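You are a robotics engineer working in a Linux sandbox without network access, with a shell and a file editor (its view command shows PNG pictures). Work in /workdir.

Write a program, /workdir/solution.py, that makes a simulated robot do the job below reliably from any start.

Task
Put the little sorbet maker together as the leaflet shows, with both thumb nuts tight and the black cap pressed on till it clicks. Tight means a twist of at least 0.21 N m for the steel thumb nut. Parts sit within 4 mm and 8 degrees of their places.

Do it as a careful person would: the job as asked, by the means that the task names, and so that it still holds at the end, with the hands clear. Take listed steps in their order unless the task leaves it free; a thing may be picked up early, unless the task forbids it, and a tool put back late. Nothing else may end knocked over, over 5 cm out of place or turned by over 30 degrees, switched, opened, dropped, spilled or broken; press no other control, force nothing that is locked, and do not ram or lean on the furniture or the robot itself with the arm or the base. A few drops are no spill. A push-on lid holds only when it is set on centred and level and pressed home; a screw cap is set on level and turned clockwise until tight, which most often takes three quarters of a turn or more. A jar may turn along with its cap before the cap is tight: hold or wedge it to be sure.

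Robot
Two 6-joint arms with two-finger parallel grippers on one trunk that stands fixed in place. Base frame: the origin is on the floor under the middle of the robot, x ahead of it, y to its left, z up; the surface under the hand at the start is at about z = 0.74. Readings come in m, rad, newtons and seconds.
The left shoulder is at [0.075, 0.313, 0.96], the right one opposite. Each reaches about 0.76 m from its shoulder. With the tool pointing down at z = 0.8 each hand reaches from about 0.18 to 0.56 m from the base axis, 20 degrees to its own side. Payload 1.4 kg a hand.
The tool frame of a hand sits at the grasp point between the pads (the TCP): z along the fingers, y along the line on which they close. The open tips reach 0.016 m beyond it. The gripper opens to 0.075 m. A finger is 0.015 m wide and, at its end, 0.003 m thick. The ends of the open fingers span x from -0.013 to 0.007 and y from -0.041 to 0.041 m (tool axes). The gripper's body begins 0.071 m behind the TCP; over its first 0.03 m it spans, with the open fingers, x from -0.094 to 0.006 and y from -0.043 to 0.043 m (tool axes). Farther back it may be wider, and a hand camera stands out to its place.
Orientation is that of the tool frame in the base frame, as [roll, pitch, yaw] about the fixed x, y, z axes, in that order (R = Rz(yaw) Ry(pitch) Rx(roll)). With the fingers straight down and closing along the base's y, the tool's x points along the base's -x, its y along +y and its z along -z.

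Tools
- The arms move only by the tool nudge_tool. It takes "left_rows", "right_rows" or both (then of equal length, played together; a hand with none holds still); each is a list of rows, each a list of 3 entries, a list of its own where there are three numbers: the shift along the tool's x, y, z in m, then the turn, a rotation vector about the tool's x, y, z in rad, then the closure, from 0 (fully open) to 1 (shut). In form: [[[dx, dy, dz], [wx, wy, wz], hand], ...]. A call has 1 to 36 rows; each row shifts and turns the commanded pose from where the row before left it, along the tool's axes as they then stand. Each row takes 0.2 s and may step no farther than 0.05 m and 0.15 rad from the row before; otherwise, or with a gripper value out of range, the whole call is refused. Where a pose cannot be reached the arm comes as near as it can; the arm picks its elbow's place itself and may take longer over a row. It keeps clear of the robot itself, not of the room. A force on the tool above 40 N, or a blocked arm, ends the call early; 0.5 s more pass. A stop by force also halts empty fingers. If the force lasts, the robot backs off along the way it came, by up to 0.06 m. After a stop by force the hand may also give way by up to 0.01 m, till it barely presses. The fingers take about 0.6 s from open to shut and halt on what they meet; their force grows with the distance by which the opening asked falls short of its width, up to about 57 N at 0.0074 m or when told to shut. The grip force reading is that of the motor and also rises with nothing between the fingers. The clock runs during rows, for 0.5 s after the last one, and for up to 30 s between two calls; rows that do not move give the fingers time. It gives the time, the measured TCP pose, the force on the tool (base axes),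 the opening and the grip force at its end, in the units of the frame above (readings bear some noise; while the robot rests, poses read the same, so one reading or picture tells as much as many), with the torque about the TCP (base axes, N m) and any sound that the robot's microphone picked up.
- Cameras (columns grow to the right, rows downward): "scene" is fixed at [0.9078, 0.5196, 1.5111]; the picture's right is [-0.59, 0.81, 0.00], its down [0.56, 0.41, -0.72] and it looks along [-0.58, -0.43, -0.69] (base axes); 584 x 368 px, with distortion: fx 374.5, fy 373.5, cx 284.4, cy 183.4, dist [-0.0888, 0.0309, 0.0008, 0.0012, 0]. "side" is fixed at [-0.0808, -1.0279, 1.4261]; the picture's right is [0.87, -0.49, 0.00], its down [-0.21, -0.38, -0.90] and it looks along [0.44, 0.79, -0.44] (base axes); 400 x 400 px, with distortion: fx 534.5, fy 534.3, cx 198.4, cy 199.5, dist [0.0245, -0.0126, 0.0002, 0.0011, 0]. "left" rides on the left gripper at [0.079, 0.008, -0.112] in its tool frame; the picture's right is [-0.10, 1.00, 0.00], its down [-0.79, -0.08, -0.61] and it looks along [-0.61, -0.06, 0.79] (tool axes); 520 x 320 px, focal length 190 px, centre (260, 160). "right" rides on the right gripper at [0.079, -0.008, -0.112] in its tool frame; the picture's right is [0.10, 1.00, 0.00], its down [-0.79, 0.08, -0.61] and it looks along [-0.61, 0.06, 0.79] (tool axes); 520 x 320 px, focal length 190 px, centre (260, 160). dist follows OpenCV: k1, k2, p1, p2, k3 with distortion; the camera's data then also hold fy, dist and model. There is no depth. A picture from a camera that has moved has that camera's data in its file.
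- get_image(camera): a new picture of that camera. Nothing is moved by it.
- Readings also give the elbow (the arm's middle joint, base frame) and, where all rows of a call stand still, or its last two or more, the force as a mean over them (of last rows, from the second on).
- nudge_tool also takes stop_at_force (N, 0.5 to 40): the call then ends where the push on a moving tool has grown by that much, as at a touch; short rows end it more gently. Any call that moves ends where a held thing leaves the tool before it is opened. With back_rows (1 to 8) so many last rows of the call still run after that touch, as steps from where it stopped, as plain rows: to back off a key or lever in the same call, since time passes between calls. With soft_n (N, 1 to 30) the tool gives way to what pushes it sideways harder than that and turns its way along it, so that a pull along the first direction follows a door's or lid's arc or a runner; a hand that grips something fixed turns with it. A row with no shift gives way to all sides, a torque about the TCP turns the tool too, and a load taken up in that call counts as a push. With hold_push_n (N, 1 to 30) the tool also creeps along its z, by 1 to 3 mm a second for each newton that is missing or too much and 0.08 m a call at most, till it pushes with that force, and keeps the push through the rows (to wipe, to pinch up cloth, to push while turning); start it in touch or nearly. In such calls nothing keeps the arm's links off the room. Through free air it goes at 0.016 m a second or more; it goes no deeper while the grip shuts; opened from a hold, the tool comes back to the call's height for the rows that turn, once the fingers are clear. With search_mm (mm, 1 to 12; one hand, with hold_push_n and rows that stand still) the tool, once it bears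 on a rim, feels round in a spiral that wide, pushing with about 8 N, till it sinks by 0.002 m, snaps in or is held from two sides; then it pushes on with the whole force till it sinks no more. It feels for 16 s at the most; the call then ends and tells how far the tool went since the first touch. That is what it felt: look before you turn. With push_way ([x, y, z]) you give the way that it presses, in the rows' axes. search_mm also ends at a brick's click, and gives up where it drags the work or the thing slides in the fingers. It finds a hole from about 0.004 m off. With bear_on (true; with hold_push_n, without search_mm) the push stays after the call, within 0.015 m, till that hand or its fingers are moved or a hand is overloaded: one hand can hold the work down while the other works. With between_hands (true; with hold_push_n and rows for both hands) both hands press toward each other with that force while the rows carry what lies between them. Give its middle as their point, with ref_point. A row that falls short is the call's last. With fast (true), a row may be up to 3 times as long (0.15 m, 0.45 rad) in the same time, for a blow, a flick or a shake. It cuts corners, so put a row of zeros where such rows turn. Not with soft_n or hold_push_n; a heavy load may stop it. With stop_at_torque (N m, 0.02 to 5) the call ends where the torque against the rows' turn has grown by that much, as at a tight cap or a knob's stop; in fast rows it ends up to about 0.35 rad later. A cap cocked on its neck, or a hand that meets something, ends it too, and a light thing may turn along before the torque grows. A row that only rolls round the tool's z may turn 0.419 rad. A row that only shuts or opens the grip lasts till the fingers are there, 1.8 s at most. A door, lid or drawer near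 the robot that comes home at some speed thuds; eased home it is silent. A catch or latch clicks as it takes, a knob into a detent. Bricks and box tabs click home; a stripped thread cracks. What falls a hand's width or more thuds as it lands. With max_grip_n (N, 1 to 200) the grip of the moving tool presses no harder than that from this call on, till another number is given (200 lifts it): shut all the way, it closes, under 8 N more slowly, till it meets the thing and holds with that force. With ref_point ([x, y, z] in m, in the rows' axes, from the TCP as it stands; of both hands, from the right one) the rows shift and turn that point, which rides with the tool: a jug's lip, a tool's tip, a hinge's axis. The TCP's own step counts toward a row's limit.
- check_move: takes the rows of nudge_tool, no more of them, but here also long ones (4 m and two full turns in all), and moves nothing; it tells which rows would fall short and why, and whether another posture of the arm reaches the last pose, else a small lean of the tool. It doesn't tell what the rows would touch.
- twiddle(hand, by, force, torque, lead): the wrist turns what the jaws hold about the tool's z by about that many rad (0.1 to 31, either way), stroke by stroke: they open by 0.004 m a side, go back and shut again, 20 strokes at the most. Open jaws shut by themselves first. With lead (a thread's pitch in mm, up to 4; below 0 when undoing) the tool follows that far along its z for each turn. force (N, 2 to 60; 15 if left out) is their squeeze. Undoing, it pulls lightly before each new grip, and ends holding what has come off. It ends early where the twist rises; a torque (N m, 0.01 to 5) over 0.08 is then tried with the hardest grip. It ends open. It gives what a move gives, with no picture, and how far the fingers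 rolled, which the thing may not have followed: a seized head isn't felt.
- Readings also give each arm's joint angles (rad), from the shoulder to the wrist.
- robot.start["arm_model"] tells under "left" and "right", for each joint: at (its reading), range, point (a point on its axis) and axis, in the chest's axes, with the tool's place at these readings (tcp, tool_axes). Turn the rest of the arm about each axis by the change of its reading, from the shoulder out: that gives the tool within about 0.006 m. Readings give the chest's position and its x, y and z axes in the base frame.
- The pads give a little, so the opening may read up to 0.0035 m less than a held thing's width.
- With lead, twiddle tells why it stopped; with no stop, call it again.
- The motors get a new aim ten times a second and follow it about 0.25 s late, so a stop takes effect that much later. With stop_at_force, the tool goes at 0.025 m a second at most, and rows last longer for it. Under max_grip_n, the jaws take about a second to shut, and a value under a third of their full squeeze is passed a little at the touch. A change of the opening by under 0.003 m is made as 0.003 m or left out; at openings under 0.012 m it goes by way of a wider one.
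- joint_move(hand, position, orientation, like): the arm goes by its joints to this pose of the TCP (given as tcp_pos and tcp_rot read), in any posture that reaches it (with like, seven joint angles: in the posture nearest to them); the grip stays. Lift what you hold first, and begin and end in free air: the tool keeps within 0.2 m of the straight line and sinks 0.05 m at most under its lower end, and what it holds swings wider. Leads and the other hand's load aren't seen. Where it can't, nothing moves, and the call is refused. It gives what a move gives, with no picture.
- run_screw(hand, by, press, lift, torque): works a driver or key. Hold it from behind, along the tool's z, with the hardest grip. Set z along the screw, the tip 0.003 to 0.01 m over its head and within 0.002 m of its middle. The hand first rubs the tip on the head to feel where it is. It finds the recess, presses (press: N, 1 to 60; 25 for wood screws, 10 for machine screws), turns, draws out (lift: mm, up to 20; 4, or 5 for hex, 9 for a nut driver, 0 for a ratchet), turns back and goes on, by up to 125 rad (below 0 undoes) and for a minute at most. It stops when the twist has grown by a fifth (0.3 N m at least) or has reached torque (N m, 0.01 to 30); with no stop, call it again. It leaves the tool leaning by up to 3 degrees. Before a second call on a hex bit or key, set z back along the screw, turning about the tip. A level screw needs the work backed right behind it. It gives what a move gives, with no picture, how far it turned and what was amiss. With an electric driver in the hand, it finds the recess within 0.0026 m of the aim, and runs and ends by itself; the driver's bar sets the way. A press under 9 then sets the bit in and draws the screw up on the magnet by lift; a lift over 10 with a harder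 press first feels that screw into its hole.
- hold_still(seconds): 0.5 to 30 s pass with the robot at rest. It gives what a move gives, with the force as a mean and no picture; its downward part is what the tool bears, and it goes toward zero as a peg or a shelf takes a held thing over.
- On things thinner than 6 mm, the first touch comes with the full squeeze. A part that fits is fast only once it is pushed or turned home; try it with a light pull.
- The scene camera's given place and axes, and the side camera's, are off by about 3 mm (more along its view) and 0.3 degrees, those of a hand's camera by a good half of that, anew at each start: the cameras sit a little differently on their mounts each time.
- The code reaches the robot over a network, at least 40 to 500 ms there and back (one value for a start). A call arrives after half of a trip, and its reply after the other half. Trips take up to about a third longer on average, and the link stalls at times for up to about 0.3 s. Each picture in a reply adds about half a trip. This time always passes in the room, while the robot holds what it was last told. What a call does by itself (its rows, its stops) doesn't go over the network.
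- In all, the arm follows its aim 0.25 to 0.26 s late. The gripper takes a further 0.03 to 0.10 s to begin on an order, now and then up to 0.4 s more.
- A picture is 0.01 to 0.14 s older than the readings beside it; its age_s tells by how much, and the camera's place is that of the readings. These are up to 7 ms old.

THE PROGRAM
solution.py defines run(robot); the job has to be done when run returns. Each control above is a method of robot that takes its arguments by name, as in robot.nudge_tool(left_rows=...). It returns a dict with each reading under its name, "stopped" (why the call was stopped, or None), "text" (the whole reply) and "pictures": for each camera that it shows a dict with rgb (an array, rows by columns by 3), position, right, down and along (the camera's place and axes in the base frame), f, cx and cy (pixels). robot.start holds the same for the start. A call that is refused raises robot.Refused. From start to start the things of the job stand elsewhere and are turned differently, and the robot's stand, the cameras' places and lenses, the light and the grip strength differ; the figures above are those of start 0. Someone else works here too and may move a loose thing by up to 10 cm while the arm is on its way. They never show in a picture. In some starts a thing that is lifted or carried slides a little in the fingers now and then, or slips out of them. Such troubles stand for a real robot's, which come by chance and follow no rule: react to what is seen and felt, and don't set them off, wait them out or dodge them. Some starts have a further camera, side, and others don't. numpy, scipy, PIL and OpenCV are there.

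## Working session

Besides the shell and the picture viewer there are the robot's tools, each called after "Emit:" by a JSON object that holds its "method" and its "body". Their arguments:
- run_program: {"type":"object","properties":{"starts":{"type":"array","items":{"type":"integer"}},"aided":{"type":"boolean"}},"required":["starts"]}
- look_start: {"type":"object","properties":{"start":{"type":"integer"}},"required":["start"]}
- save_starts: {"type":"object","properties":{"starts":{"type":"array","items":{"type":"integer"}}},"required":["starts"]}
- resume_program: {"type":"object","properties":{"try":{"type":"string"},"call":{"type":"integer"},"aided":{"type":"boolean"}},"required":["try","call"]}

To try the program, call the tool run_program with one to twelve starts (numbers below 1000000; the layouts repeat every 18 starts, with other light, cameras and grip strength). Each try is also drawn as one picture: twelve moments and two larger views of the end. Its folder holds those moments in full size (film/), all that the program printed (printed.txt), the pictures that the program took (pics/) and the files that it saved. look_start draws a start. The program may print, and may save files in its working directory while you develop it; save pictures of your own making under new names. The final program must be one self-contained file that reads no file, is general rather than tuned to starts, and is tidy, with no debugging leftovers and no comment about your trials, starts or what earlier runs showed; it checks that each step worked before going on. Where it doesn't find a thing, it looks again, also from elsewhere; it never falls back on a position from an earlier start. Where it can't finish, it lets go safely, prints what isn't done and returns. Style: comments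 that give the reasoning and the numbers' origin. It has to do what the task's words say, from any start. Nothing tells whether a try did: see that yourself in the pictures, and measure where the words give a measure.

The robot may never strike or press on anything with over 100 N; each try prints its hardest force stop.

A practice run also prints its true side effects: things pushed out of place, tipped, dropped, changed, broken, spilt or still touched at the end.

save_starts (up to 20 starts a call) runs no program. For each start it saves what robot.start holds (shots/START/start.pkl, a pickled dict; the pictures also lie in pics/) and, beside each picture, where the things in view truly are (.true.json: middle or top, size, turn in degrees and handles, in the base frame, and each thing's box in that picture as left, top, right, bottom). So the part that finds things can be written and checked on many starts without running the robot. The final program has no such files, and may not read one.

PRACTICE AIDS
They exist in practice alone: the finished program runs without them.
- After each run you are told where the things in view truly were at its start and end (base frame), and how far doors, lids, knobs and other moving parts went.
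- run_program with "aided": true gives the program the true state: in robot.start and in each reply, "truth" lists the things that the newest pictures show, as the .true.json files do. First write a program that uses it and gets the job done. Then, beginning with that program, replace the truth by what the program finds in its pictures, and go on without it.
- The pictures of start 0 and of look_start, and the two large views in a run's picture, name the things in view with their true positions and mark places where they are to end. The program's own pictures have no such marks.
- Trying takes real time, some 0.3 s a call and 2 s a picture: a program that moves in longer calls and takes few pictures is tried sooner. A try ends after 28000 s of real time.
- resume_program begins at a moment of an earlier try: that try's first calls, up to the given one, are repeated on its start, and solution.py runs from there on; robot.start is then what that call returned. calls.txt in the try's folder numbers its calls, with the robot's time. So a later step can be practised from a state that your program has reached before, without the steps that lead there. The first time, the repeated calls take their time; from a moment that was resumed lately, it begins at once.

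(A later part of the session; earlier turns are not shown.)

```bash
cd /workdir && cat src/f_parts.py src/g_fit.py src/h_find.py
```

```text
# ----------------------------------------------------------------------------
# The parts, measured (mm) by fitting these shapes to close pictures of them.
# Each has its origin under its axis and z up, as it is to sit in the end.
# ----------------------------------------------------------------------------
TABLE = 0.74
STUD_X, STUD_TOP = 98, 197


def pail_shape():
    pail = Shape("pail", 2.5, folds=2)
    pail.turned([(0, 0), (71, 0), (83, 141), (74, 141), (63, 14), (0, 14)], smooth=[4])
    for radius, z in ((73, 16), (74, 31), (80.5, 106), (81.5, 120)):     # the two hoops
        pail.circle(radius, z)
    pail.turned([(51, 14), (51, 30), (43.3, 30), (43.3, 14)], smooth=[0, 3])    # the ring for the can
    for side in (1, -1):
        pail.box(sorted((80 * side, 113 * side)), 28.5, (159, 172))
        pail.box(sorted((80 * side, 88 * side)), 28, (87, 159))
        pail.turned([(4, 172), (4, STUD_TOP - 0.5), (0, STUD_TOP - 0.5)], at=(STUD_X * side, 0))
    return pail.paint(GREEN, [(x, y, 166) for x in (-106, -87, 87, 106) for y in (-9, 9)])


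def dasher_shape():
    dasher = Shape("dasher", folds=2).turned([(5.8, 12), (5.8, 165), (0, 165)], smooth=[0])
    dasher.box(9, 9, (165, 185)).turned([(3.4, 185), (3.4, 196), (0, 196)])
    dasher.box(72, 6, (0, 12)).box(6, 72, (0, 12)).box(48.6, 5.3, (87, 96)).box(5.3, 48.6, (51, 60))
    for side in (1, -1):
        blade = sorted((24.3 * side, 36.1 * side))
        dasher.box(blade, 6.4, (12, 102)).box(6.4, blade, (12, 66))
    return dasher


def bridge_shape():
    bridge = Shape("bridge", 2, folds=2).box(224, 30, (0, 12))
    for x, radius in ((-STUD_X, 4.9), (0, 7), (STUD_X, 4.9)):
        bridge.circle(radius, 0, (x, 0)).circle(radius, 12, (x, 0))
    return bridge.paint(GREEN, [(x, y, 8) for x in (-80, -55, -25, 25, 55, 80) for y in (-7, 7)])


def crank_shape():
    crank = Shape("crank", 1.2, folds=1).box(24, 24, (0, 18)).box((12, 73.5), 13.7, (11, 17))
    crank.outline(rectangle(10, 10), 0).outline(rectangle(10, 10), 18)
    crank.paint(GREEN, [(-8, 0, 9), (0, 8, 9), (0, -8, 9), (20, 0, 14), (35, 0, 14)])
    crank.paint(RED, [(66, 0, z) for z in (32, 40, 48, 56)])
    return crank.turned([(5.5, 17), (11, 34.5), (11, 57), (6, 66), (0, 66)], at=(66, 0), smooth=[1])


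def bench_shape():
    """The fixed board for the small parts, and what stands round it and must be left alone."""
    bench = Shape("bench", 4, folds=1).box((-160, 30), 250, (0, 8))
    for x, y, top in (((-20, 20), (55, 65), 20), ((-20, 20), (-65, -55), 20), ((-82, -42), (-42, -32), 19)):
        bench.box(x, y, (8, top))
    bench.box((-172, -122), (190, 480), (0, 8)).circle(68, 4, (-27, 256)).edge((67, -270, 0), (67, 150, 0))
    # The other kit's roof, column and small parts, and the other leaflets, which lean toward the robot.
    for x, y, top in (((-97, 43), (186, 326), 36), ((-164, -130), (202, 234), 94), ((-165, -129), (245, 480), 40),
                      ((67, 300), (-750, -272), 268), ((67, 300), (152, 650), 268)):
        bench.slab(x, y, (0, top))
    # Our leaflet leans back.
    bench.block(np.array([(x, y, z) for y in (-272, 152) for x, z in ((67, 0), (255, 268), (300, 268), (300, 0))]) * MM)
    return bench


BENCH, PAIL, DASHER, BRIDGE, CRANK = bench_shape(), pail_shape(), dasher_shape(), bridge_shape(), crank_shape()
BOARD = Shape("board", 2, folds=1).box((-160, 30), 250, (0, 8))
CAN = Shape("can", 2).turned([(0, 0), (42, 0), (42, 135), (40, 135), (40, 4), (0, 4)], smooth=[4])
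LID = Shape("lid").turned([(0, 0), (38.5, 0), (38.5, 7), (46, 7), (46, 10.5), (14, 10.5), (14, 27), (6.7, 27),
                           (6.7, 0)], smooth=[2, 8])
NUT = Shape("nut", 1, folds=6).prism(hexagon(25), 7, 18).turned([(4, 0), (9, 0), (9, 7)]).circle(4, 18)
CAP = Shape("cap", 1).turned([(0, 0), (10.9, 0), (10.9, 16), (0, 20)]).paint(BLACK, grid([5, 5, 0], 5) + [0, 0, 10])


def level_axes(step, end=180):
    angle = np.arange(0, end, step) * DEG
    return np.c_[np.cos(angle), np.sin(angle), 0 * angle]


# The can is wider than the gripper opens, so it is taken by its wall. A higher cost marks a less firm hold.
CAN.pinch((41, 0, 124), EX, 2)
DASHER.pinch((0, 0, 154), level_axes(15), 12)
LID.pinch((0, 0, 20), EX, 28)
BRIDGE.pinch((0, 0, 7), EY, 30).pinch((0, 0, 6), EZ, 12, cost=3)
CRANK.pinch((0, 0, 11), EY, 24).pinch((66, 0, 46), level_axes(15), 22, cost=6).pinch((0, 0, 9), EZ, 18, cost=6)
# On the corners that the pictures show of a nut the fingers close to 25 mm and hold flat; on its sides, only to 28.
NUT.pinch((0, 0, 13), EX, 28.9).pinch((0, 0, 12.5), EY, 28.9, cost=3)
CAP.pinch((0, 0, 10), EX, 22)

# ----------------------------------------------------------------------------
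# Fitting shapes to pictures. Most parts are bright steel that mirrors the room,
# so only edges count, whichever side of them is the lighter.
# ----------------------------------------------------------------------------
def edge_offsets(view, pixels, normals, reach):
    """For each point the likeliest edge across it: its offset (px) and strength (0 to 1)."""
    steps = np.arange(-np.ceil(2.5 * reach + 1.5), np.ceil(2.5 * reach + 1.5) + 0.1, 0.5)
    sideways = np.array([-1.0, 0, 1])[:, None, None, None] * (normals[:, ::-1] * [1, -1])[:, None]
    profile = sample(view.colour, pixels[:, None] + steps[:, None] * normals[:, None] + sideways).mean(0)
    slope, steps = norm(profile[:, 2:] - profile[:, :-2]), steps[2:-2]
    before, middle, after = slope[:, :-2], slope[:, 1:-1], slope[:, 2:]
    strength = middle ** 2 / (middle ** 2 + view.faint ** 2) * ((middle > before) & (middle >= after))
    # A strong edge has a weak halo beside it, which must not be taken for one.
    strength *= np.minimum(1, 2 * middle / (maximum_filter1d(middle, 11, axis=1) + 1e-6)) ** 2
    pick = np.arange(len(pixels)), (strength * np.exp(-0.5 * (steps / reach) ** 2)).argmax(1)
    fine = 0.25 * (after - before)[pick] / np.maximum((2 * middle - before - after)[pick], 1e-6)
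    return steps[pick[1]] + np.clip(fine, -0.25, 0.25), strength[pick]


def edge_equations(views, bodies, others, reach):
    """Normal equations for the poses of the cameras and then of the bodies.

    Each body gets a score (the share of its edges that is seen where it should
    be) and the number of its edge points in sight.
    """
    size = 6 * (len(views) + len(bodies))
    H, g = np.zeros((size, size)), np.zeros(size)
    for i, body in enumerate(bodies, len(views)):
        found = body.seen = 0.0
        for k, view in enumerate(views):
            points, pixels, normals, weights = visible_edges(view, body, [b for b in (*bodies, *others) if b is not body])
            if len(points) == 0:
                continue
            # A view that is only planned has no picture; it is taken to show what it should.
            planned = view.colour is None
            offset, strength = (0 * weights, 0.7) if planned else edge_offsets(view, pixels, normals, reach)
            found += weights @ (strength * np.exp(-0.5 * (offset / 0.7) ** 2))
            body.seen += weights.sum()
            weights = weights * strength / (1 + (offset / reach) ** 2) ** 2 / (0.5 * reach) ** 2
            by_point = (normals[:, None] @ view.by_point(points))[:, 0]
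            J = np.c_[-by_point, -np.cross(points - view.camera[:3, 3], by_point),
                      by_point, np.cross(points - body.position, by_point)]
            index = np.r_[6 * k:6 * k + 6, 6 * i:6 * i + 6]
            H[np.ix_(index, index)] += J.T * weights @ J
            g[index] -= J.T @ (weights * offset)
        body.score = found / (body.seen + 3)
    return H, g


def prior_equations(views, bodies, rests):
    """Normal equations that hold the cameras and the bodies to where they are expected."""
    J, misses = np.eye(6 * (len(views) + len(bodies))), list(rests)
    for i, body in enumerate(bodies, len(views)):
        misses.append(difference(body.pose, body.base.pose @ body.expected if body.base else body.expected))
        if body.base:
            k = len(views) + bodies.index(body.base)
            J[6 * i:6 * i + 6, 6 * k:6 * k + 6] = -carried(body.position - body.base.position)
    weighted = J.T / np.concatenate([item.spread for item in (*views, *bodies)]) ** 2
    return weighted @ J, weighted @ np.concatenate(misses)


def fit(views, bodies, others=(), reaches=(3, 2, 1.5, 1, 1, 0.8), trust=1.0):
    """Move the bodies till their edges, which count by trust, lie on those in the pictures.

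    The cameras may give a little too; returns their poses.
    """
    rests = np.zeros((len(views), 6))
    for reach in reaches:
        (H, g), (stiffness, pull) = edge_equations(views, bodies, others, reach), prior_equations(views, bodies, rests)
        steps = -np.linalg.solve(trust * H + stiffness, trust * g + pull).reshape(-1, 6)
        rests += steps[:len(views)]
        for view, rest in zip(views, rests):
            view.place(view.rest + rest)
        for body, step in zip(bodies, steps[len(views):]):
            body.pose = moved(body.pose, step)
    cameras = [view.camera for view in views]
    for view in views:
        view.place(view.rest)
    return cameras


def edge_field(colour, faint):
    """Edge strength times (cos, sin) of twice the edge normal's angle; clutter averages out in it."""
    gx, gy = (cv2.Sobel(colour, cv2.CV_32F, *order, scale=1 / 8) for order in ((1, 0), (0, 1)))
    xx, yy, xy = (cv2.transform(product, np.ones((1, 3))) for product in (gx * gx, gy * gy, gx * gy))
    return np.dstack([xx - yy, 2 * xy]) / (cv2.dilate(xx + yy, np.ones((3, 3))) + faint ** 2)[..., None]


def doubled(normals):
    return np.c_[normals[:, 0] ** 2 - normals[:, 1] ** 2, 2 * normals[:, 0] * normals[:, 1]]


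def search(views, shape, poses, shifts, others=()):
    """Try each pose with each shift (base axes); returns the best pose and its score."""
    scores = np.zeros((len(poses), len(shifts)))
    for score, pose in zip(scores, poses):
        total = 3.0
        for view in views:
            points, pixels, normals, weights = visible_edges(view, Body(shape, pose), others)
            if len(points) < 5:
                continue
            # Over a small range the outline only moves in the picture, so one map serves all shifts.
            middle = points.mean(0)
            moves = view.project(middle + shifts)[0] - view.project(middle)[0]
            margin = min(int(np.abs(moves).max()) + 2, 60)
            low = np.floor(pixels.min(0)).astype(int)
            template = np.zeros((*(pixels.max(0) - low + 2).astype(int)[::-1], 2), np.float32)
            np.add.at(template, tuple(np.round(pixels - low).astype(int).T[::-1]), weights[:, None] * doubled(normals))
            size = np.array(template.shape[1::-1]) + 2 * margin
            window = cv2.warpAffine(view.field, np.c_[np.eye(2), margin - low], size, flags=cv2.INTER_NEAREST)
            score += sample(cv2.matchTemplate(window, template, cv2.TM_CCORR), moves + margin)
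            total += weights.sum()
        score /= total
    i, k = np.unravel_index(scores.argmax(), scores.shape)
    return shift(shifts[k]) @ poses[i], scores[i, k]


class Plan:
    """The pictures laid over each other on level planes. An edge shows sharply only at its true height."""
    CELL, LAYER = 2 * MM, 3 * MM
    BORDER = 65     # empty cells all round, for shapes that stick out of the plan

    def __init__(self, views, low, high):
        self.views, self.layers = views, {}
        self.low, self.size = np.array(low), np.ceil((np.array(high) - low) / self.CELL).astype(int)

    def layer(self, k):
        """At the height k * LAYER, maps (per cent) of level edges in 4 directions, of upright edges and of the tints.

        An edge that runs square to a map's direction counts below zero in it.
        """
        if k in self.layers:
            return self.layers[k]
        size, corner = self.size, np.r_[self.low, k * self.LAYER]
        total, count = np.zeros((6, *size[::-1]), np.float32), np.zeros(size[::-1], np.float32)
        for view in self.views:
            away = corner - view.camera[:3, 3]
            x, y = np.meshgrid(*(np.float32(away[i] + self.CELL * np.arange(size[i])) for i in (0, 1)), sparse=True)
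            R = view.camera[:3, :3]
            lens = np.array([[view.f, 0, view.centre[0]], [0, view.f, view.centre[1]], [0, 0, 1]])
            warp = lens @ R.T @ np.c_[self.CELL * EX, self.CELL * EY, away]
            colour, tints, clear = (cv2.warpPerspective(image, warp, size, flags=cv2.WARP_INVERSE_MAP | cv2.INTER_LINEAR)
                                    for image in (view.colour, view.tints, view.clear))
            # Steep views from near count most; what lies behind the camera does not count.
            squared, height = x * x + y * y + np.float32(1e-4), float(max(-away[2], 1e-3))
            weight = height / (squared + (height ** 2 + 0.01)) ** 1.5 * (clear > 252)
            weight *= float(R[0, 2]) * x + float(R[1, 2]) * y > 0.03 + height * R[2, 2]
            cos, sin = np.moveaxis(edge_field(colour, view.faint), 2, 0) * weight
            # An upright edge points away from the spot under the camera.
            total[:3] += [cos, sin, ((y * y - x * x) * cos - 2 * x * y * sin) / squared]
            total[3:] += np.moveaxis(tints, 2, 0) * (weight / 255)
            count += weight
        cos, sin, *others = (cv2.GaussianBlur(100 * t / (count + 3), (0, 0), 0.7) for t in total)
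        maps = np.int8(np.round([cos, 0.707 * (cos + sin), sin, 0.707 * (sin - cos), *others]))
        self.layers[k] = np.pad(maps, ((0, 0), (self.BORDER,) * 2, (self.BORDER,) * 2))
        return self.layers[k]

    def scan(self, shape, poses, others, count):
        """Slide the poses (given at x = y = 0) over the plan; returns the likeliest few free places."""
        best, which = np.zeros(self.size[::-1], np.float32), np.zeros(self.size[::-1], int)
        for i, pose in enumerate(poses):
            eye = apply(inv(pose), pose[:3, 3] + [-0.4, 0, 1])
            points, tangents = shape.edges_from(eye)
            keep = ~shape.hides(eye, points)
            points, tangents = points[keep], tangents[keep] @ pose[:3, :3].T
            # Directions 4 to 7 are square to 0 to 3; then come upright edges and the tints.
            steep = np.abs(tangents[:, 2]) > 0.8
            maps = np.where(steep, 8, np.round(np.arctan2(tangents[:, 0], -tangents[:, 1]) / np.pi * 8).astype(int) % 8)
            # Signs of each kind must show, or any straight line on the table would pass for a part.
            kinds = [(points[own], maps[own], own.mean() ** 0.5)
                     for own in (steep, ~steep & ((maps + 2) % 8 < 4), ~steep & ((maps + 2) % 8 >= 4)) if own.any()]
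            kinds += [(spots, np.full(len(spots), 9 + tint), 0.4) for tint, spots in shape.spots.items()]
            score = 0
            for points, maps, weight in kinds:
                picks = np.unique(np.linspace(0, len(points) - 1, 60).astype(int))
                cells = np.round(apply(pose, points[picks]) / [self.CELL, self.CELL, self.LAYER]).astype(int)
                total = np.zeros(self.size[::-1], np.int16)
                for (x, y, k), m in zip(cells + [self.BORDER, self.BORDER, 0], maps[picks]):
                    window = self.layer(k)[m - 4 * (m >= 4), y:y + self.size[1], x:x + self.size[0]]
                    (np.subtract if 4 <= m < 8 else np.add)(total, window, out=total)
                score = score + weight * cv2.log(np.maximum(total, 0) / np.float32(100 * len(picks)) + np.float32(0.03))
            score = np.exp(score / sum(weight for *_, weight in kinds))
            which[score > best] = i
            best = np.maximum(best, score)
        y, x = np.nonzero(best == cv2.dilate(best, np.ones((9, 9))))
        places = (shift(*(self.low + self.CELL * np.array([x[k], y[k]])), 0) @ poses[which[y[k], x[k]]]
                  for k in np.argsort(-best[y, x])[:500])
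        return list(itertools.islice((pose for pose in places if has_room(shape, pose, others)), count))


def has_room(shape, pose, others):
    """Whether a shape's middle keeps out of the other things."""
    middle = apply(pose, shape.points.mean(0, keepdims=True))
    return all(other.shape.distance(apply(inv(other.pose), middle))[0] > 2 * MM for other in others)


def tinted(views, body):
    """How well the tint that shows least is seen where the body should have it (0 to 1)."""
    shares = [1.0]
    for tint, spots in body.shape.spots.items():
        pixels = [view.project(apply(body.pose, spots))[0] for view in views]
        clear = np.array([sample(view.clear, p) for view, p in zip(views, pixels)]) / 255
        seen = np.array([sample(view.tints, p)[:, tint] for view, p in zip(views, pixels)]) / 255
        shares.append((clear * seen).sum() / (clear.sum() + 0.1))
    return min(shares)


def best_views(views, body, others, count):
    """The views that show most of a body."""
    shown = [visible_edges(view, body, others)[3].sum() for view in views]
    return [views[k] for k in np.argsort(shown)[::-1][:count] if shown[k] > 3]


def refine(views, shape, pose, others, reach=0.006, turn=0.0):
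    """The body that fits best within about reach (m) and turn (rad) of pose."""
    views = best_views(views, Body(shape, pose), others, 7)
    middle = shift(shape.middle)
    turns = grid([turn, turn, turn * (shape.folds > 0)], max(turn, 1e-3))
    poses = [pose @ moved(middle, np.r_[0, 0, 0, t]) @ inv(middle) for t in turns]
    pose, _ = search(views, shape, poses, grid([reach] * 3, max(reach / 8, MM)), others)
    body = Body(shape, pose, [0.004] * 3 + [0.1] * 3)
    fit(views, [body], others)
    return body


# ----------------------------------------------------------------------------
# Finding a part anywhere on the table.
# ----------------------------------------------------------------------------
def resting(shape, step, leans, floors):
    """Poses in all headings (step in degrees), for each lean (pitch, roll) and floor (mm over the table)."""
    poses = []
    for pitch, roll in leans:
        lean = spin(1, pitch * DEG) @ spin(0, roll * DEG)
        lean = shift(-apply(lean, shape.middle)) @ lean
        folds = (shape.folds or 360) if pitch == roll == 0 else 1
        poses += [upright([0, 0, TABLE + floor * MM - apply(lean, shape.points)[:, 2].min()], yaw * DEG) @ lean
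                  for floor in floors for yaw in np.arange(0, 360 / folds, step)]
    return poses


def likely_poses(shape):
    """The usual poses of a shape, then the rarer ones. Small parts may lie on the board (8 mm) or lean on a rib."""
    tipped = [(30, 0), (60, 0), (0, 60), (90, 0), (0, 90), (120, 0), (180, 0)]
    if shape is BENCH:
        return [[upright([0, 0, TABLE], yaw * DEG) @ shift(-BOARD.middle * [1, 1, 0]) for yaw in range(-3, 4)]]
    if shape is PAIL:
        return [resting(shape, 3, [(0, 0)], [0])]
    if shape is BRIDGE:
        return [resting(shape, 2, [(0, 0)], [0, 8, 20]) + resting(shape, 2, [(0, 22)], [8]),
                resting(shape, 2, [(0, 22), (3, 0), (0, 90)], [0, 12])]
    if shape is CRANK:
        return [resting(shape, 5, [(8, 0), (16, 0)], [0, 8]) + resting(shape, 5, [(0.1, 0)], [8]), resting(shape, 5, [(0, 88), (0, -88), (-40, 180)], [0, 8])]
    if shape in (NUT, CAP):
        return [resting(shape, 12, [(0, 0)], [0, 8]), resting(shape, 18, tipped, [0, 8])]
    return [resting(shape, 6, [(0, 0)], [0]), resting(shape, 4, [(0, 180)] + [(0, roll) for roll in (90, 80)], [0])]


def merit(views, body, others):
    """How well a fitted body explains the pictures; one that floats or is sunk in the table is no find."""
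    floor = apply(body.pose, body.shape.points)[:, 2].min() - TABLE
    if body.shape in (BENCH, PAIL, CAN, LID, DASHER):
        floor /= 5      # these are found before the table's height is known well
    highest = 0.022 if body.shape in (BRIDGE, CRANK) else 0.011
    misplaced = max(-0.002 - floor, floor - highest, 0) / 0.004
    tint = tinted(best_views(views, body, others, 7), body)
    return body.score * min(1, 0.3 + tint) * np.exp(-misplaced ** 2)


# Over 18 layouts, true finds had a merit above this and false ones one below it.
SURE = {BENCH: 0.48, PAIL: 0.5, CAN: 0.46, DASHER: 0.5, LID: 0.65, BRIDGE: 0.68, CRANK: 0.55, NUT: 0.61, CAP: 0.58}


def find(plan, shape, others):
    """The body of this shape that the plan's pictures show best, with its merit as its score."""
    def tried(pose, turn):
        body = refine(plan.views, shape, pose, others, turn=turn)
        body.score = merit(plan.views, body, others) * has_room(shape, body.pose, others)
        return body

    best = Body(shape, shift(0, 0, -1))
    for poses in likely_poses(shape):
        places = plan.scan(BOARD if shape is BENCH else shape, poses, others, 2 if shape is PAIL else 6)
        found = [tried(pose, 0.0) for pose in places]
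        found.sort(key=lambda body: -body.score)
        if found and found[0].score < SURE[shape] + 0.05 and shape not in (BENCH, PAIL):
            found += [tried(body.pose, 0.2) for body in found[:2]]
        best = max([best, *found], key=lambda body: body.score)
        if best.score > SURE[shape]:
            break
    return best
```

```bash
cd /workdir && cat src/h_plan.py src/i_grasp.py
```

```text
# ----------------------------------------------------------------------------
# Keeping clear of things. The arm is a set of balls: rows of x, y, z, radius.
# ----------------------------------------------------------------------------
FAR = 0.04          # clearance beyond this is not told apart
# The trunk's beam, its mast and the two arms' feet, as check_move shows them, with 8 mm to spare.
TRUNK = Shape("trunk").slab((-300, 158), (-545, 545), (0, 860)).slab((-200, -10), (-85, 85), (0, 2000))
for _y in (-300, 300):
    TRUNK.slab((0, 116), (_y - 56, _y + 56), (800, 1008))
WRIST_MOTOR = np.outer([0.035, 0.064], EZ)     # the motor of the wrist's yaw stands out along its axis
OTHER_ARM_GAP = 0.04    # the robot stops an arm that comes this near the other


def hand_balls(opening):
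    """The fingers as points, then the gripper's body, its motor and the camera on its rod (tool frame)."""
    balls = []
    for z in np.r_[16, 11, 6, 0, -7:-70:-10.3] * MM:
        x0, x1, thick = (np.interp(-z, -FINGER[:, 0], FINGER[:, k]) for k in (1, 2, 3))
        # Far from the tips an error in the hand's lean tells more, so they get some room.
        balls += [[x, side * (opening / 2 + y), z, max(-0.06 * z, 0)] for side in (1, -1) for y in (0, thick)
                  for x in np.linspace(x0, x1, 2 + int((x1 - x0) / 0.016))]
    balls += [[x, y, -0.087, 0.023] for x in np.linspace(-0.078, -0.006, 4) for y in (-0.028, 0, 0.028)]
    balls += [[-0.044, 0, z, 0.038] for z in (-0.115, -0.14, -0.166)]
    balls += [[x, 0, -0.125, 0.014] for x in (0, 0.02, 0.04, 0.06)] + [[0.084, 0, -0.12, 0.026]]
    return np.array(balls)


def link_centres(frames, first, count):
    """Points along the link that starts at a joint."""
    share = np.linspace(0, 1, count)[:, None]
    return frames[..., first, None, :3, 3] * (1 - share) + frames[..., first + 1, None, :3, 3] * share


def arm_balls(frames, hand):
    """Centres and radii of the hand's balls and then of the wrist's, the forearm's and the upper arm's."""
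    links = [apply(frames[..., 4, :, :], WRIST_MOTOR), link_centres(frames, 3, 3), link_centres(frames, 2, 8),
             link_centres(frames, 1, 8)]
    return np.concatenate([apply(frames[..., 6, :, :], hand[:, :3])] + links, -2), np.r_[hand[:, 3], [0.042] * 21]


def gap_to(bodies, centres, radii, table=True):
    """The least gap between balls (..., n, 3) and bodies or the table."""
    gaps = np.minimum(centres[..., 2] - TABLE * table - radii, FAR)
    reach = np.broadcast_to(radii, gaps.shape)
    for body in bodies:
        back = inv(body.pose)
        own = (centres.reshape(-1, 3) @ back[:3, :3].T + back[:3, 3]).reshape(centres.shape)
        near = np.maximum(body.shape.low - own, own - body.shape.high).max(-1) < reach + FAR
        if near.any():
            gaps[near] = np.minimum(gaps[near], body.shape.distance(own[near]) - reach[near])
    return gaps.min(-1)


class Room:
    """The space that one arm has, among some bodies and the other arm in some postures."""

    def __init__(self, arm, bodies, opening, carried=None, other=None):
        self.arm, self.bodies = arm, bodies
        self.hand = hand_balls(opening)
        if carried is not None:
            self.hand = np.vstack([np.c_[carried, np.zeros(len(carried))], self.hand])
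        self.other = other

    def gap(self, q):
        """Clearance (m) of each posture in q; below zero where it collides."""
        q = np.atleast_2d(q)
        if len(q) == 0:
            return np.zeros(0)
        centres, radii = arm_balls(self.arm.true_frames(q, 0.0), self.hand)
        gaps = gap_to(self.bodies, centres[:, :-8], (radii + 0.005 * (radii > 0.01))[:-8])
        # The robot judges its own body by its readings.
        frames = joint_frames(self.arm.side, q)
        centres = arm_balls(frames, self.hand)[0]
        gaps = np.minimum(gaps, gap_to([Body(TRUNK, np.eye(4))], centres[:, :-8], radii[:-8]) + 0.008)
        # Only the hand's outlying parts can meet the own arm.
        tips = np.linalg.norm(self.hand[:, :3] - [-0.044, 0, -0.166], axis=1) > 0.11
        some = np.flatnonzero(tips)[::-3]
        own = norm(centres[:, some, None] - centres[:, None, -16:]) - radii[some, None] - radii[-16:]
        gaps = np.minimum(gaps, own.min((1, 2)))
        if self.other is not None:
            some = np.flatnonzero((radii > 0.01) | (np.arange(len(radii)) % 8 == 0))
            low, high = centres.min((0, 1)) - 0.15, centres.max((0, 1)) + 0.15
            for centre, radius in zip(*self.other):
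                if np.all((centre > low) & (centre < high)):
                    apart = (norm(centres[:, some] - centre) - radii[some]).min(1) - radius
                    gaps = np.minimum(gaps, apart - OTHER_ARM_GAP + 0.005)
        return gaps

    def route(self, start, goal, rng, wanted=0.018):
        """Joint corners of a clear way, by two random trees grown toward each other."""
        ends = np.array([start, goal])
        end_gaps = self.gap(ends)

        def clear(a, b):
            # Near a tight start or goal the way may be as tight as they are.
            path = np.linspace(a, b, 2 + int(np.abs(b - a).max() / 0.025))
            needed = (end_gaps - 0.002 + 0.03 * np.abs(path[:, None] - ends).max(2)).min(1)
            return np.all(self.gap(path) >= np.minimum(needed, wanted))

        if clear(start, goal):
            return [goal]
        trees = [[[start]], [[goal]]]   # each node is kept as the way that leads to it
        for attempt in range(1500):
            mine, theirs = trees[attempt % 2], trees[1 - attempt % 2]
            sample_q = np.clip(start + rng.random() * (goal - start) + rng.normal(0, 0.45, 6), Q_MIN + 0.1, Q_MAX - 0.1)
            way = min(mine, key=lambda w: norm(w[-1] - sample_q))
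            q = way[-1] + (sample_q - way[-1]) * min(1, rng.uniform(0.15, 0.7) / norm(sample_q - way[-1]))
            if not clear(way[-1], q):
                continue
            mine.append(way + [q])
            rest = min(theirs, key=lambda w: norm(w[-1] - q))
            if clear(q, rest[-1]):
                corners = mine[-1] + rest[::-1] if attempt % 2 == 0 else rest + mine[-1][::-1]
                short = [0]
                while short[-1] < len(corners) - 1:
                    short.append(next(k for k in range(len(corners) - 1, short[-1], -1)
                                      if k == short[-1] + 1 or clear(corners[short[-1]], corners[k])))
                return [corners[k] for k in short[1:]]
        raise Trouble("no clear way was found")


# ----------------------------------------------------------------------------
# Choosing how to take a part, so that the same hold also lets it be set down.
# ----------------------------------------------------------------------------
# The fingers open by this much more than the part is wide; the second is for tight places, at a cost.
SLACKS = ((0.016, 0.0), (0.009, 2.0))
LIFT = 0.036    # lifts the fingertips, which reach 16 mm beyond the TCP, 20 mm clear


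def symmetries(shape):
    return spin(2, np.arange(shape.folds or 24) * 2 * np.pi / (shape.folds or 24))


@functools.cache
def holds(shape):
    """For each pinch: its width, the hand's poses in the part's frame, and their costs."""
    found = []
    for centre, axis, width, cost in shape.pinches:
        across = EZ if abs(axis[2]) < 0.5 else EX
        frames = [make_pose(centre, np.c_[np.cross(y, across), y, across]) for y in (axis, -axis)]
        # The finger narrows to its tip, so the deeper the part sits the better; its middle is at x = -2.5 mm.
        leans, depths = (a.ravel() for a in np.meshgrid(np.arange(0, 360, 6) * DEG, np.arange(1, 14, 3) * MM))
        hands = np.concatenate([frame @ spin(1, leans) @ shift(np.c_[0 * depths + 2.5 * MM, 0 * depths, -depths])
                                for frame in frames])
        costs = cost + np.tile(depths / 0.008, 2) ** 2
        # Nothing but the pads may touch the part; inside the can they do so with their edges.
        balls, aloft = hand_balls(width + (0.016 if shape is CAN else 0.006)), shift(0, 0, 1)
        free = gap_to([Body(shape, aloft)], apply(aloft @ hands, balls[:, :3]), balls[:, 3]) > 0.002
        found.append((width, hands[free], costs[free]))
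    return found


def way_in(hands):
    """The direction from which open fingers come: as upright as it can be along the pads."""
    y = hands[..., :3, 1]
    return unit(EZ - y * y[..., 2:])


def stance_cost(room, hands, lifts):
    """How awkward it is to have the hand at each pose, and lifted from it by each of lifts; inf if it cannot be."""
    costs = np.where((hands[:, 2, 2] < -0.1) & (np.abs(hands[:, 2, 1]) < 0.6), 3 * hands[:, 2, 1] ** 2, np.inf)
    postures = []
    for lift in [np.zeros((len(hands), 3)), *lifts]:
        fine = np.flatnonzero(np.isfinite(costs))
        q = np.zeros((len(hands), 6))
        if len(fine):
            q[fine] = room.arm.solve(shift(np.broadcast_to(lift, (len(hands), 3))[fine]) @ hands[fine])
        spare = joint_room(q)
        costs += np.where(spare > 0.05, (0.1 / np.maximum(spare, 0.05)) ** 2, np.inf) / (1 + len(lifts))
        postures.append(q)
    for q, least in zip(postures, [1.5 * MM] + [4 * MM] * len(lifts)):
        fine = np.flatnonzero(np.isfinite(costs))
        for part in np.array_split(fine, len(fine) // 300 + 1) if len(fine) else ():
            gaps = room.gap(q[part])
            costs[part] += np.where(gaps > least, (2 * least / np.maximum(gaps, least)) ** 2, np.inf)
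    return costs


@dataclasses.dataclass
class Move:
    """One way to carry a part."""
    cost: float = np.inf
    arm: Arm = None
    body: Body = None
    width: float = 0.0          # of the part between the fingers
    opening: float = 0.0
    hand: np.ndarray = None     # the hand's pose in the part's frame
    goal: np.ndarray = None     # the pose that the part is to have
    stroke: float = 0.0         # how far the hand can turn the part clockwise from there


def hover_height(body, hands):
    """How far to lift the hand till its fingers are 20 mm clear of the part."""
    return np.maximum(apply(body.pose, body.shape.points)[:, 2].max() - hands[..., 2, 3], 0) + LIFT


def setting_costs(room, hands, goals, rise, screw):
    """For each hand and goal: the cost of bringing the part there from rise (m) above, and the stroke if it is screwed.

    A stroke is a whole number of a nut's flats, with room for one more heading to tighten it. Short ones cost more,
    as more of them are needed.
    """
    costs = stance_cost(room, (goals @ hands[:, None]).reshape(-1, 4, 4), [rise * EZ]).reshape(len(hands), -1)
    if not screw:
        return costs, np.zeros(costs.shape)
    flats = np.arange(1, 4)
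    strokes = [np.mean([np.roll(costs, k, 1) for k in range(n * len(goals) // 6 + 2)], 0) + 6 / n for n in flats]
    return np.min(strokes, 0), 60 * DEG * flats[np.argmin(strokes, 0)]


def plan_move(arms, room_for, body, lift, goals, rise, screw=False):
    """The least awkward move that lifts body by lift (m) and brings it to one of the goals."""
    best, turns = Move(), symmetries(body.shape)
    for (slack, tight), (width, hands, costs), arm in itertools.product(SLACKS, holds(body.shape), arms):
        hands, costs = hands[costs + tight < best.cost], costs[costs + tight < best.cost] + tight
        if len(hands) == 0:
            continue
        room = room_for(arm, width + slack, without=[body])
        taking = (body.pose @ turns @ hands[:, None]).reshape(-1, 4, 4)
        lifts = [way_in(taking) * hover_height(body, taking)[:, None]] + ([lift * EZ] if lift > LIFT else [])
        taking = stance_cost(room, taking, lifts).reshape(len(hands), -1)
        fine = costs + taking.min(1) < best.cost
        if not fine.any():
            continue
        hands, costs, taking = hands[fine], costs[fine], taking[fine]
        setting, strokes = setting_costs(room, hands, goals, rise, screw)
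        costs = costs + taking.min(1) + setting.min(1)
        k = costs.argmin()
        if costs[k] < best.cost:
            turn, goal = turns[taking[k].argmin()], setting[k].argmin()
            best = Move(costs[k], arm, body, width, width + slack, turn @ hands[k], goals[goal] @ inv(turn), strokes[k, goal])
    return best


def resting_pose(shape):
    """How a shape stands on the table at x = y = 0; the crank's arm sinks till its end touches."""
    lean = spin(1, (9 if shape is CRANK else 0) * DEG)
    return shift(0, 0, TABLE - apply(lean, shape.points)[:, 2].min()) @ lean


def free_spots(shape, bench, others):
    """Lists of poses in which shape can be set down on the table, one list for each of a few handy spots."""
    # The table's near edge is 0.25 m before the bench's origin.
    edge = max(bench.position[0] - 0.235, 0.17)
    places = grid([0.1, 0.45, 0], 0.025) + [edge + 0.13, 0, 0]
    handy = norm(np.c_[places[:, 0] - 0.34, 0.5 * (np.abs(places[:, 1]) - 0.15)])
    turns = spin(2, np.arange(24) * 15 * DEG) @ shift(-shape.middle * [1, 1, 0]) @ resting_pose(shape)
    skin, taken = shape.skin(), []
    for place in places[np.argsort(handy)]:
        if all(norm(place - old) > 0.07 for old in taken):
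            poses = shift(place) @ turns
            points = apply(poses, skin)
            free = (gap_to(others, points, 0.0, table=False) > 0.03) & (points[..., 0].min(1) > edge)
            if free.any():
                taken.append(place)
                yield poses[free]
```

```bash
cd /workdir && cat src/j_scene.py
```

```text
# ----------------------------------------------------------------------------
# The scene: moving about in it, looking at it and keeping track of its things.
# ----------------------------------------------------------------------------
# Postures of the left arm (the right one mirrors them). The survey's were picked so that their pictures cover
# the table and together pin down the arm's errors; the hand stays above everything that can stand there.
MIRROR = {"left": np.ones(6), "right": np.array([-1, 1, 1, 1, -1, -1])}
PARK = np.array([0.95, -0.15, 0.1, 1.2, 0.0, 0.0])
SURVEY = np.array([[-0.05, 0.08, 0.03, 1.38, -0.26, 0.05], [-0.44, 0.17, 0.22, 1.28, 0.86, 0.44],
                   [-0.60, 0.31, 0.04, 1.35, 0.68, 1.42], [-0.55, 0.59, -0.57, 0.98, -0.44, 1.59],
                   [-0.27, -0.47, 0.69, 0.72, 0.39, 1.47], [-0.24, -0.79, 0.28, 1.32, -0.11, 1.43],
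                   [-0.18, -0.59, 0.72, 0.73, -0.01, -0.35], [-0.86, 0.73, -0.97, 1.37, 0.21, 0.02],
                   [-0.81, 0.50, -0.44, 1.25, 0.03, -0.63], [-0.76, 0.32, -0.21, 1.28, -0.11, -1.09],
                   [-0.30, -0.14, 0.82, -0.17, -0.79, -1.19], [0.82, 0.38, -0.07, 1.38, -0.67, -1.46]])
# Before anything is found: as high as the tallest part, and as the leaflets beyond x = 0.52 m.
UNSEEN = Body(Shape("unseen").slab((180, 900), (-800, 800), (700, 945)).slab((520, 900), (-800, 800), (700, 1010)),
              np.eye(4))


# The part of the table on which things may lie (x, y).
AREA = np.array([0.19, -0.6]), np.array([0.66, 0.6])
# A part that seems to lean by less than this (degrees) stands upright; small parts' fits are the least sure.
LEAST_LEAN = {PAIL: 5, CAN: 5, DASHER: 5, LID: 5, BRIDGE: 2, NUT: 8, CAP: 10}


def arm_as_body(arm):
    """What an arm hides from the other hand's camera."""
    frames, cube = arm.frames, grid([1, 1, 1], 1)
    shape = Shape("arm").slab((-82, -6), (-36, 36), (-210, -105)).slab((-6, 108), (-24, 24), (-146, -96))
    for corners in gripper_corners(arm.opening):
        shape.block((corners[:, None] + 1.5 * MM * cube).reshape(-1, 3))
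    joints = np.vstack([frames[2:5, :3, 3], apply(frames[4], WRIST_MOTOR[1])])
    for link in itertools.pairwise(apply(inv(frames[6]), joints)):
        shape.block((np.array(link)[:, None] + 0.033 * cube).reshape(-1, 3))
    return Body(shape, frames[6])


def set_upright(body):
    if tilt(body.pose) < LEAST_LEAN.get(body.shape, 0) * DEG:
        middle = shift(body.shape.middle)
        body.pose = upright((body.pose @ middle)[:3, 3], heading(body.pose)) @ inv(middle)


def slab(centre, reach, top):
    """A square of the table's space in which something may stand."""
    return Body(Shape("slab").slab(*[(-reach / MM, reach / MM)] * 2, (0, top / MM)), shift(*centre[:2], 0))


def top_of(bodies):
    return max(apply(body.pose, body.shape.points)[:, 2].max() for body in bodies)


def align(view, body, others, reach=0.012):
    """The shift across the line of sight that puts body's edges on those in the picture."""
    sight = unit(apply(body.pose, body.shape.middle) - view.camera[:3, 3])
    right = unit(np.cross(view.camera[:3, 1], sight))
    pose, _ = search([view], body.shape, [body.pose], grid([reach] * 2, 0.7 * MM) @ [right, np.cross(sight, right)], others)
    return pose[:3, 3] - body.position


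def register(view, bodies, others=()):
    """Correct a camera's pose by bodies whose places are known; far from the survey's postures it is some mm off."""
    shown = [visible_edges(view, body, [*bodies, *others])[3].sum() for body in bodies]
    if max(shown) > 60:
        view.set_camera(shift(-align(view, bodies[np.argmax(shown)], [*bodies, *others])) @ view.camera)
    fixed = [Body(body.shape, body.pose, [1e-5] * 6) for body in bodies]
    view.spread = LOOSE_VIEW
    view.set_camera(*fit([view], fixed, others, (4, 3, 2, 1.5, 1), trust=0.1))


class Scene:
    def __init__(self, robot):
        self.robot = robot
        self.arms = [Arm(robot, side) for side in SHOULDER]
        self.rng = np.random.default_rng(0)
        self.things = []
        self.assembled = []         # the pail and what is in it or on it
        self.hazards = [UNSEEN]     # where something may stand that has not been found
        self.last_view = {}

    def other(self, arm):
        return self.arms[arm is self.arms[0]]

    def part(self, shape):
        return next(body for body in self.things if body.shape is shape)

    def but(self, *bodies):
        """All other things, with the held ones where the hands now have them."""
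        for arm in self.arms:
            if arm.held:
                arm.held.pose = arm.pose @ arm.grip
        return [body for body in self.things if body not in bodies]

    def room(self, arm, opening=None, without=(), postures=()):
        """The space for arm with the fingers at opening; the other arm may also take these postures."""
        other = self.other(arm)
        centres, radii = arm_balls(joint_frames(other.side, np.array([other.q, *postures])), hand_balls(other.opening))
        big = radii > 0.01
        return Room(arm, self.but(arm.held, *without) + self.hazards, arm.opening if opening is None else opening,
                    apply(arm.grip, arm.held.shape.skin()) if arm.held and arm.held not in without else None,
                    (centres[:, big].reshape(-1, 3), np.tile(radii[big], len(centres))))

    def ceiling(self):
        """The height of the tallest thing that stands loose."""
        return top_of(self.but(self.part(BENCH), *(arm.held for arm in self.arms)))

    def overhead(self, arm, q):
        """Postures over q in which the hand and its load are above all loose things, the least changed first."""
        room, frames = self.room(arm), arm.true_frames(q, 0.0)
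        across = frames[1, :3, 1]
        changes = sorted(itertools.product(range(-5, 6), range(3)), key=lambda change: np.hypot(*change))
        hands = np.array([moved(frames[6], np.r_[0.06 * back * np.cross(EZ, across), 10 * DEG * lean * across])
                          for lean, back in changes])
        lowest = (apply(hands, room.hand[:, :3])[..., 2] - room.hand[:, 3]).min(1)
        hands[:, 2, 3] += np.maximum(self.ceiling() + 0.02 - lowest, 0)
        postures = arm.solve(hands)
        postures = postures[joint_room(postures) > 0.05]
        return postures[room.gap(postures) > 0.012]

    def go(self, arm, *stops):
        """Go through postures by clear ways; between the inner ones, above all loose things."""
        corners = [arm.goal]
        for k, q in enumerate(stops):
            room = self.room(arm)
            if 0 < k < len(stops) - 1:
                room.bodies.append(slab([0.98, 0], 0.8, self.ceiling()))
            if np.abs(q - corners[-1]).max() > 0.002:
                corners += room.route(corners[-1], q, self.rng)
        stopped = arm.glide(corners[1:])
        if stopped or np.abs(arm.goal - arm.q).max() > 0.08:
            arm.relax()
            raise Trouble(f"the {arm.side} arm did not get where it was sent ({stopped})")
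        arm.learn()

    def travel(self, arm, q):
        """Go up, across and down to q, as someone may have moved a thing into any lower way."""
        self.go(arm, *([*self.overhead(arm, end), end][0] for end in (arm.goal, q)), q)

    def park(self, arm):
        if np.abs(arm.goal - PARK * MIRROR[arm.side]).max() > 0.01:
            self.travel(arm, PARK * MIRROR[arm.side])
            arm.resync()

    def look(self, arm):
        view = self.last_view[arm] = View(arm, self.robot.get_image(camera=arm.side)["pictures"][arm.side])
        view.blockers = [arm_as_body(self.other(arm))]
        arm.q = view.q
        return view

    def imagine(self, arm, q):
        """The view that the arm's camera would have in a posture; it has no picture."""
        view = copy.copy(self.last_view[arm])
        view.q, view.colour, view.spread = q, None, VIEW_SPREAD
        view.place(np.zeros(6))
        return view

    def lookouts(self, arm, centre, room, count):
        """Views that the arm's camera could have of centre, from postures drawn at random."""
        # The wrist is bent no farther than in the survey, where the calibration holds.
        q = self.rng.uniform([-1.5, -1.0, -1.0, -0.4, -1.0, -1.7], [1.5, 1.3, 1.2, 1.42, 1.0, 1.7], (30000, 6))
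        x, y, z = apply(inv(forward(arm.side, q) @ arm.mount()), centre[None])[:, 0].T
        # The gripper covers the picture's lower middle.
        q = q[(z > 0.13) & (z < 0.36) & (np.abs(x) < 0.6 * z) & (y < -0.1 * z) & (y > -0.6 * z)][:500]
        views, blockers = [self.imagine(arm, posture) for posture in q[room.gap(q) > 0.02][:count]], [arm_as_body(self.other(arm))]
        for view in views:
            view.blockers = blockers
        return views

    def shift_with(self, body, pose):
        """Give body a new pose; the pail takes all that is in it along."""
        body.pose = pose
        for each in self.assembled:
            if each.base is body:
                each.pose = pose @ each.expected

    def sighted(self, views, body):
        """Fit a thing anew to close views, if they show enough of it."""
        others = self.but(body)
        pose, _ = search(views, body.shape, [body.pose], grid([0.01, 0.01, 0], 0.5 * MM), others)
        lean = 0.004 if tilt(body.pose) < 0.02 else 0.04
        new = Body(body.shape, pose, [0.003, 0.003, 0.0015, lean, lean, 0.08])
        fit(views, [new], others, trust=0.2)
        print('  sighted', body.shape.name, fmt(difference(new.pose, body.pose)), round(new.score, 2), round(new.seen))  #dbg
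        record(views, [new], others)  #dbg
        if new.seen > 12 + 100 * norm(body.shape.high - body.shape.low):
            if new.score < 0.45:
                body.lost = True
                raise Trouble(f"the {body.shape.name} is not where it was")
            set_upright(new)
            self.shift_with(body, new.pose)

    def approach(self, arm, q, body):
        """Look down from over q, to see that body and the tall things near it are still where they were."""
        options, shown = [*self.overhead(arm, q), q][:20], []
        for posture in options:
            view = self.imagine(arm, posture)
            view.blockers = [Body(arm.held.shape, view.tool @ arm.grip)] if arm.held else []
            shown.append(visible_edges(view, body, self.but(body, arm.held))[3].sum())
        self.travel(arm, options[np.argmax(shown >= 0.6 * np.max(shown))])
        view = self.look(arm)
        self.sighted([view], body)
        for thing in self.but(body, arm.held, *self.assembled[1:]):
            if thing.shape in (PAIL, CAN, DASHER) and norm(thing.position - body.position) < 0.3:
                self.sighted([view], thing)
        return view

    def look_over(self, low, high, count, views, known):
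        """Take count more pictures of a part of the table, each of what the others have shown least."""
        middle = np.r_[(low + high) / 2, TABLE + 0.012]
        cells = middle + grid(np.r_[(high - low) / 2, 0], max(0.02, (high - low).max() / 30))

        def shown(view):
            away = view.camera[:3, 3] - cells
            return in_sight(view, cells, known) * np.sqrt(np.abs(unit(away)[:, 2])) * np.minimum(0.25 / norm(away), 1) ** 2

        for arm in self.arms:
            self.park(arm)
        taken, sight = [], 0.15 + sum(shown(view) for view in views) + np.zeros(len(cells))
        options = [view for arm in self.arms if not arm.held for centre in cells[self.rng.choice(len(cells), 4)]
                   for view in self.lookouts(arm, centre, self.room(arm), 20)]
        gains = [shown(view) for view in options]
        for _ in range(min(count, len(options))):
            # Pictures from nearly the same place add little.
            fresh = [min([1] + [norm(view.camera[:3, 3] - old.camera[:3, 3]) / 0.12 for old in taken]) for view in options]
            k = np.argmax(np.log1p(gains / sight).sum(1) * fresh)
            sight += gains[k]
            taken.append(options[k])
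        for arm in self.arms:
            for view in sorted((view for view in taken if view.arm is arm), key=lambda view: view.q[5]):
                self.park(self.other(arm))
                self.travel(arm, view.q)
                views.append(self.look(arm))
                register(views[-1], known)

    def locate(self, body):
        """Find a thing anew: where it was, then round there, then all over the table."""
        group = self.assembled if body.shape is PAIL else [body]
        others, centre, views = self.but(*group, *(arm.held for arm in self.arms)), body.position[:2], []
        # Till it is found, the arms keep above all places that it may have been moved to.
        self.hazards = [slab(centre, 0.1 + norm((body.shape.high - body.shape.low)[:2]) / 2, top_of(group))]
        try:
            for reach, count in ((0.02, 3), (0.13, 4), (0.17, 4), (1.0, 12), (1.0, 12)):
                low, high = np.clip([centre - reach, centre + reach], *AREA)
                self.look_over(low, high, count, views, [other for other in others if not other.lost])
                found = refine(views, body.shape, body.pose, others, 0.012, 0.15)
                found.score *= min(1, 0.3 + tinted(views, found))
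                if found.score < SURE[body.shape]:
                    found = find(Plan(views, *np.clip([low - 0.1, high + 0.1], *AREA)), body.shape, others)
                print('  locate', body.shape.name, reach, fmt(difference(found.pose, body.pose)), found.score)  #dbg
                record(views, [found], others)  #dbg
                if found.score > SURE[body.shape]:
                    set_upright(found)
                    twins = found.pose @ symmetries(body.shape)
                    self.shift_with(body, min(twins, key=lambda T: norm(difference(T, body.pose)[3:])))
                    body.lost = False
                    return
        finally:
            self.hazards = []
        raise DeadEnd(f"the {body.shape.name} is nowhere to be seen")

    def survey(self):
        """Calibrate the arms and find the bench and all the parts."""
        for arm in self.arms:
            if arm.pose[2, 3] < 0.99:
                arm.follow(arm.straight(shift(0, 0, 1.0 - arm.pose[2, 3]) @ arm.target))
            self.go(arm, PARK * MIRROR[arm.side])
            arm.resync()
        views = []
        for arm in self.arms:
            for q in SURVEY:
                self.go(arm, q * MIRROR[arm.side])
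                views.append(self.look(arm))
            self.go(arm, PARK * MIRROR[arm.side])
        tracks = calibrate(self.arms, views)
        plan, found = Plan(views, *AREA), []
        for shape in (BENCH, PAIL, CAN, LID, DASHER):
            found.append(find(plan, shape, found))
        level(self.arms, views, tracks, found)
        self.things, self.hazards, self.assembled = found, [], [found[1]]
        plan = Plan(views, *AREA)
        for shape in (BRIDGE, CRANK, CAP, NUT, NUT):
            self.things.append(find(plan, shape, self.things))
        for body in self.things:
            set_upright(body)
            print(body.shape.name, body.position.round(4), round(heading(body.pose) / DEG), round(tilt(body.pose) / DEG), round(body.score, 2))  #dbg
            body.lost = body.score < SURE[body.shape] and body.shape is not BENCH
```

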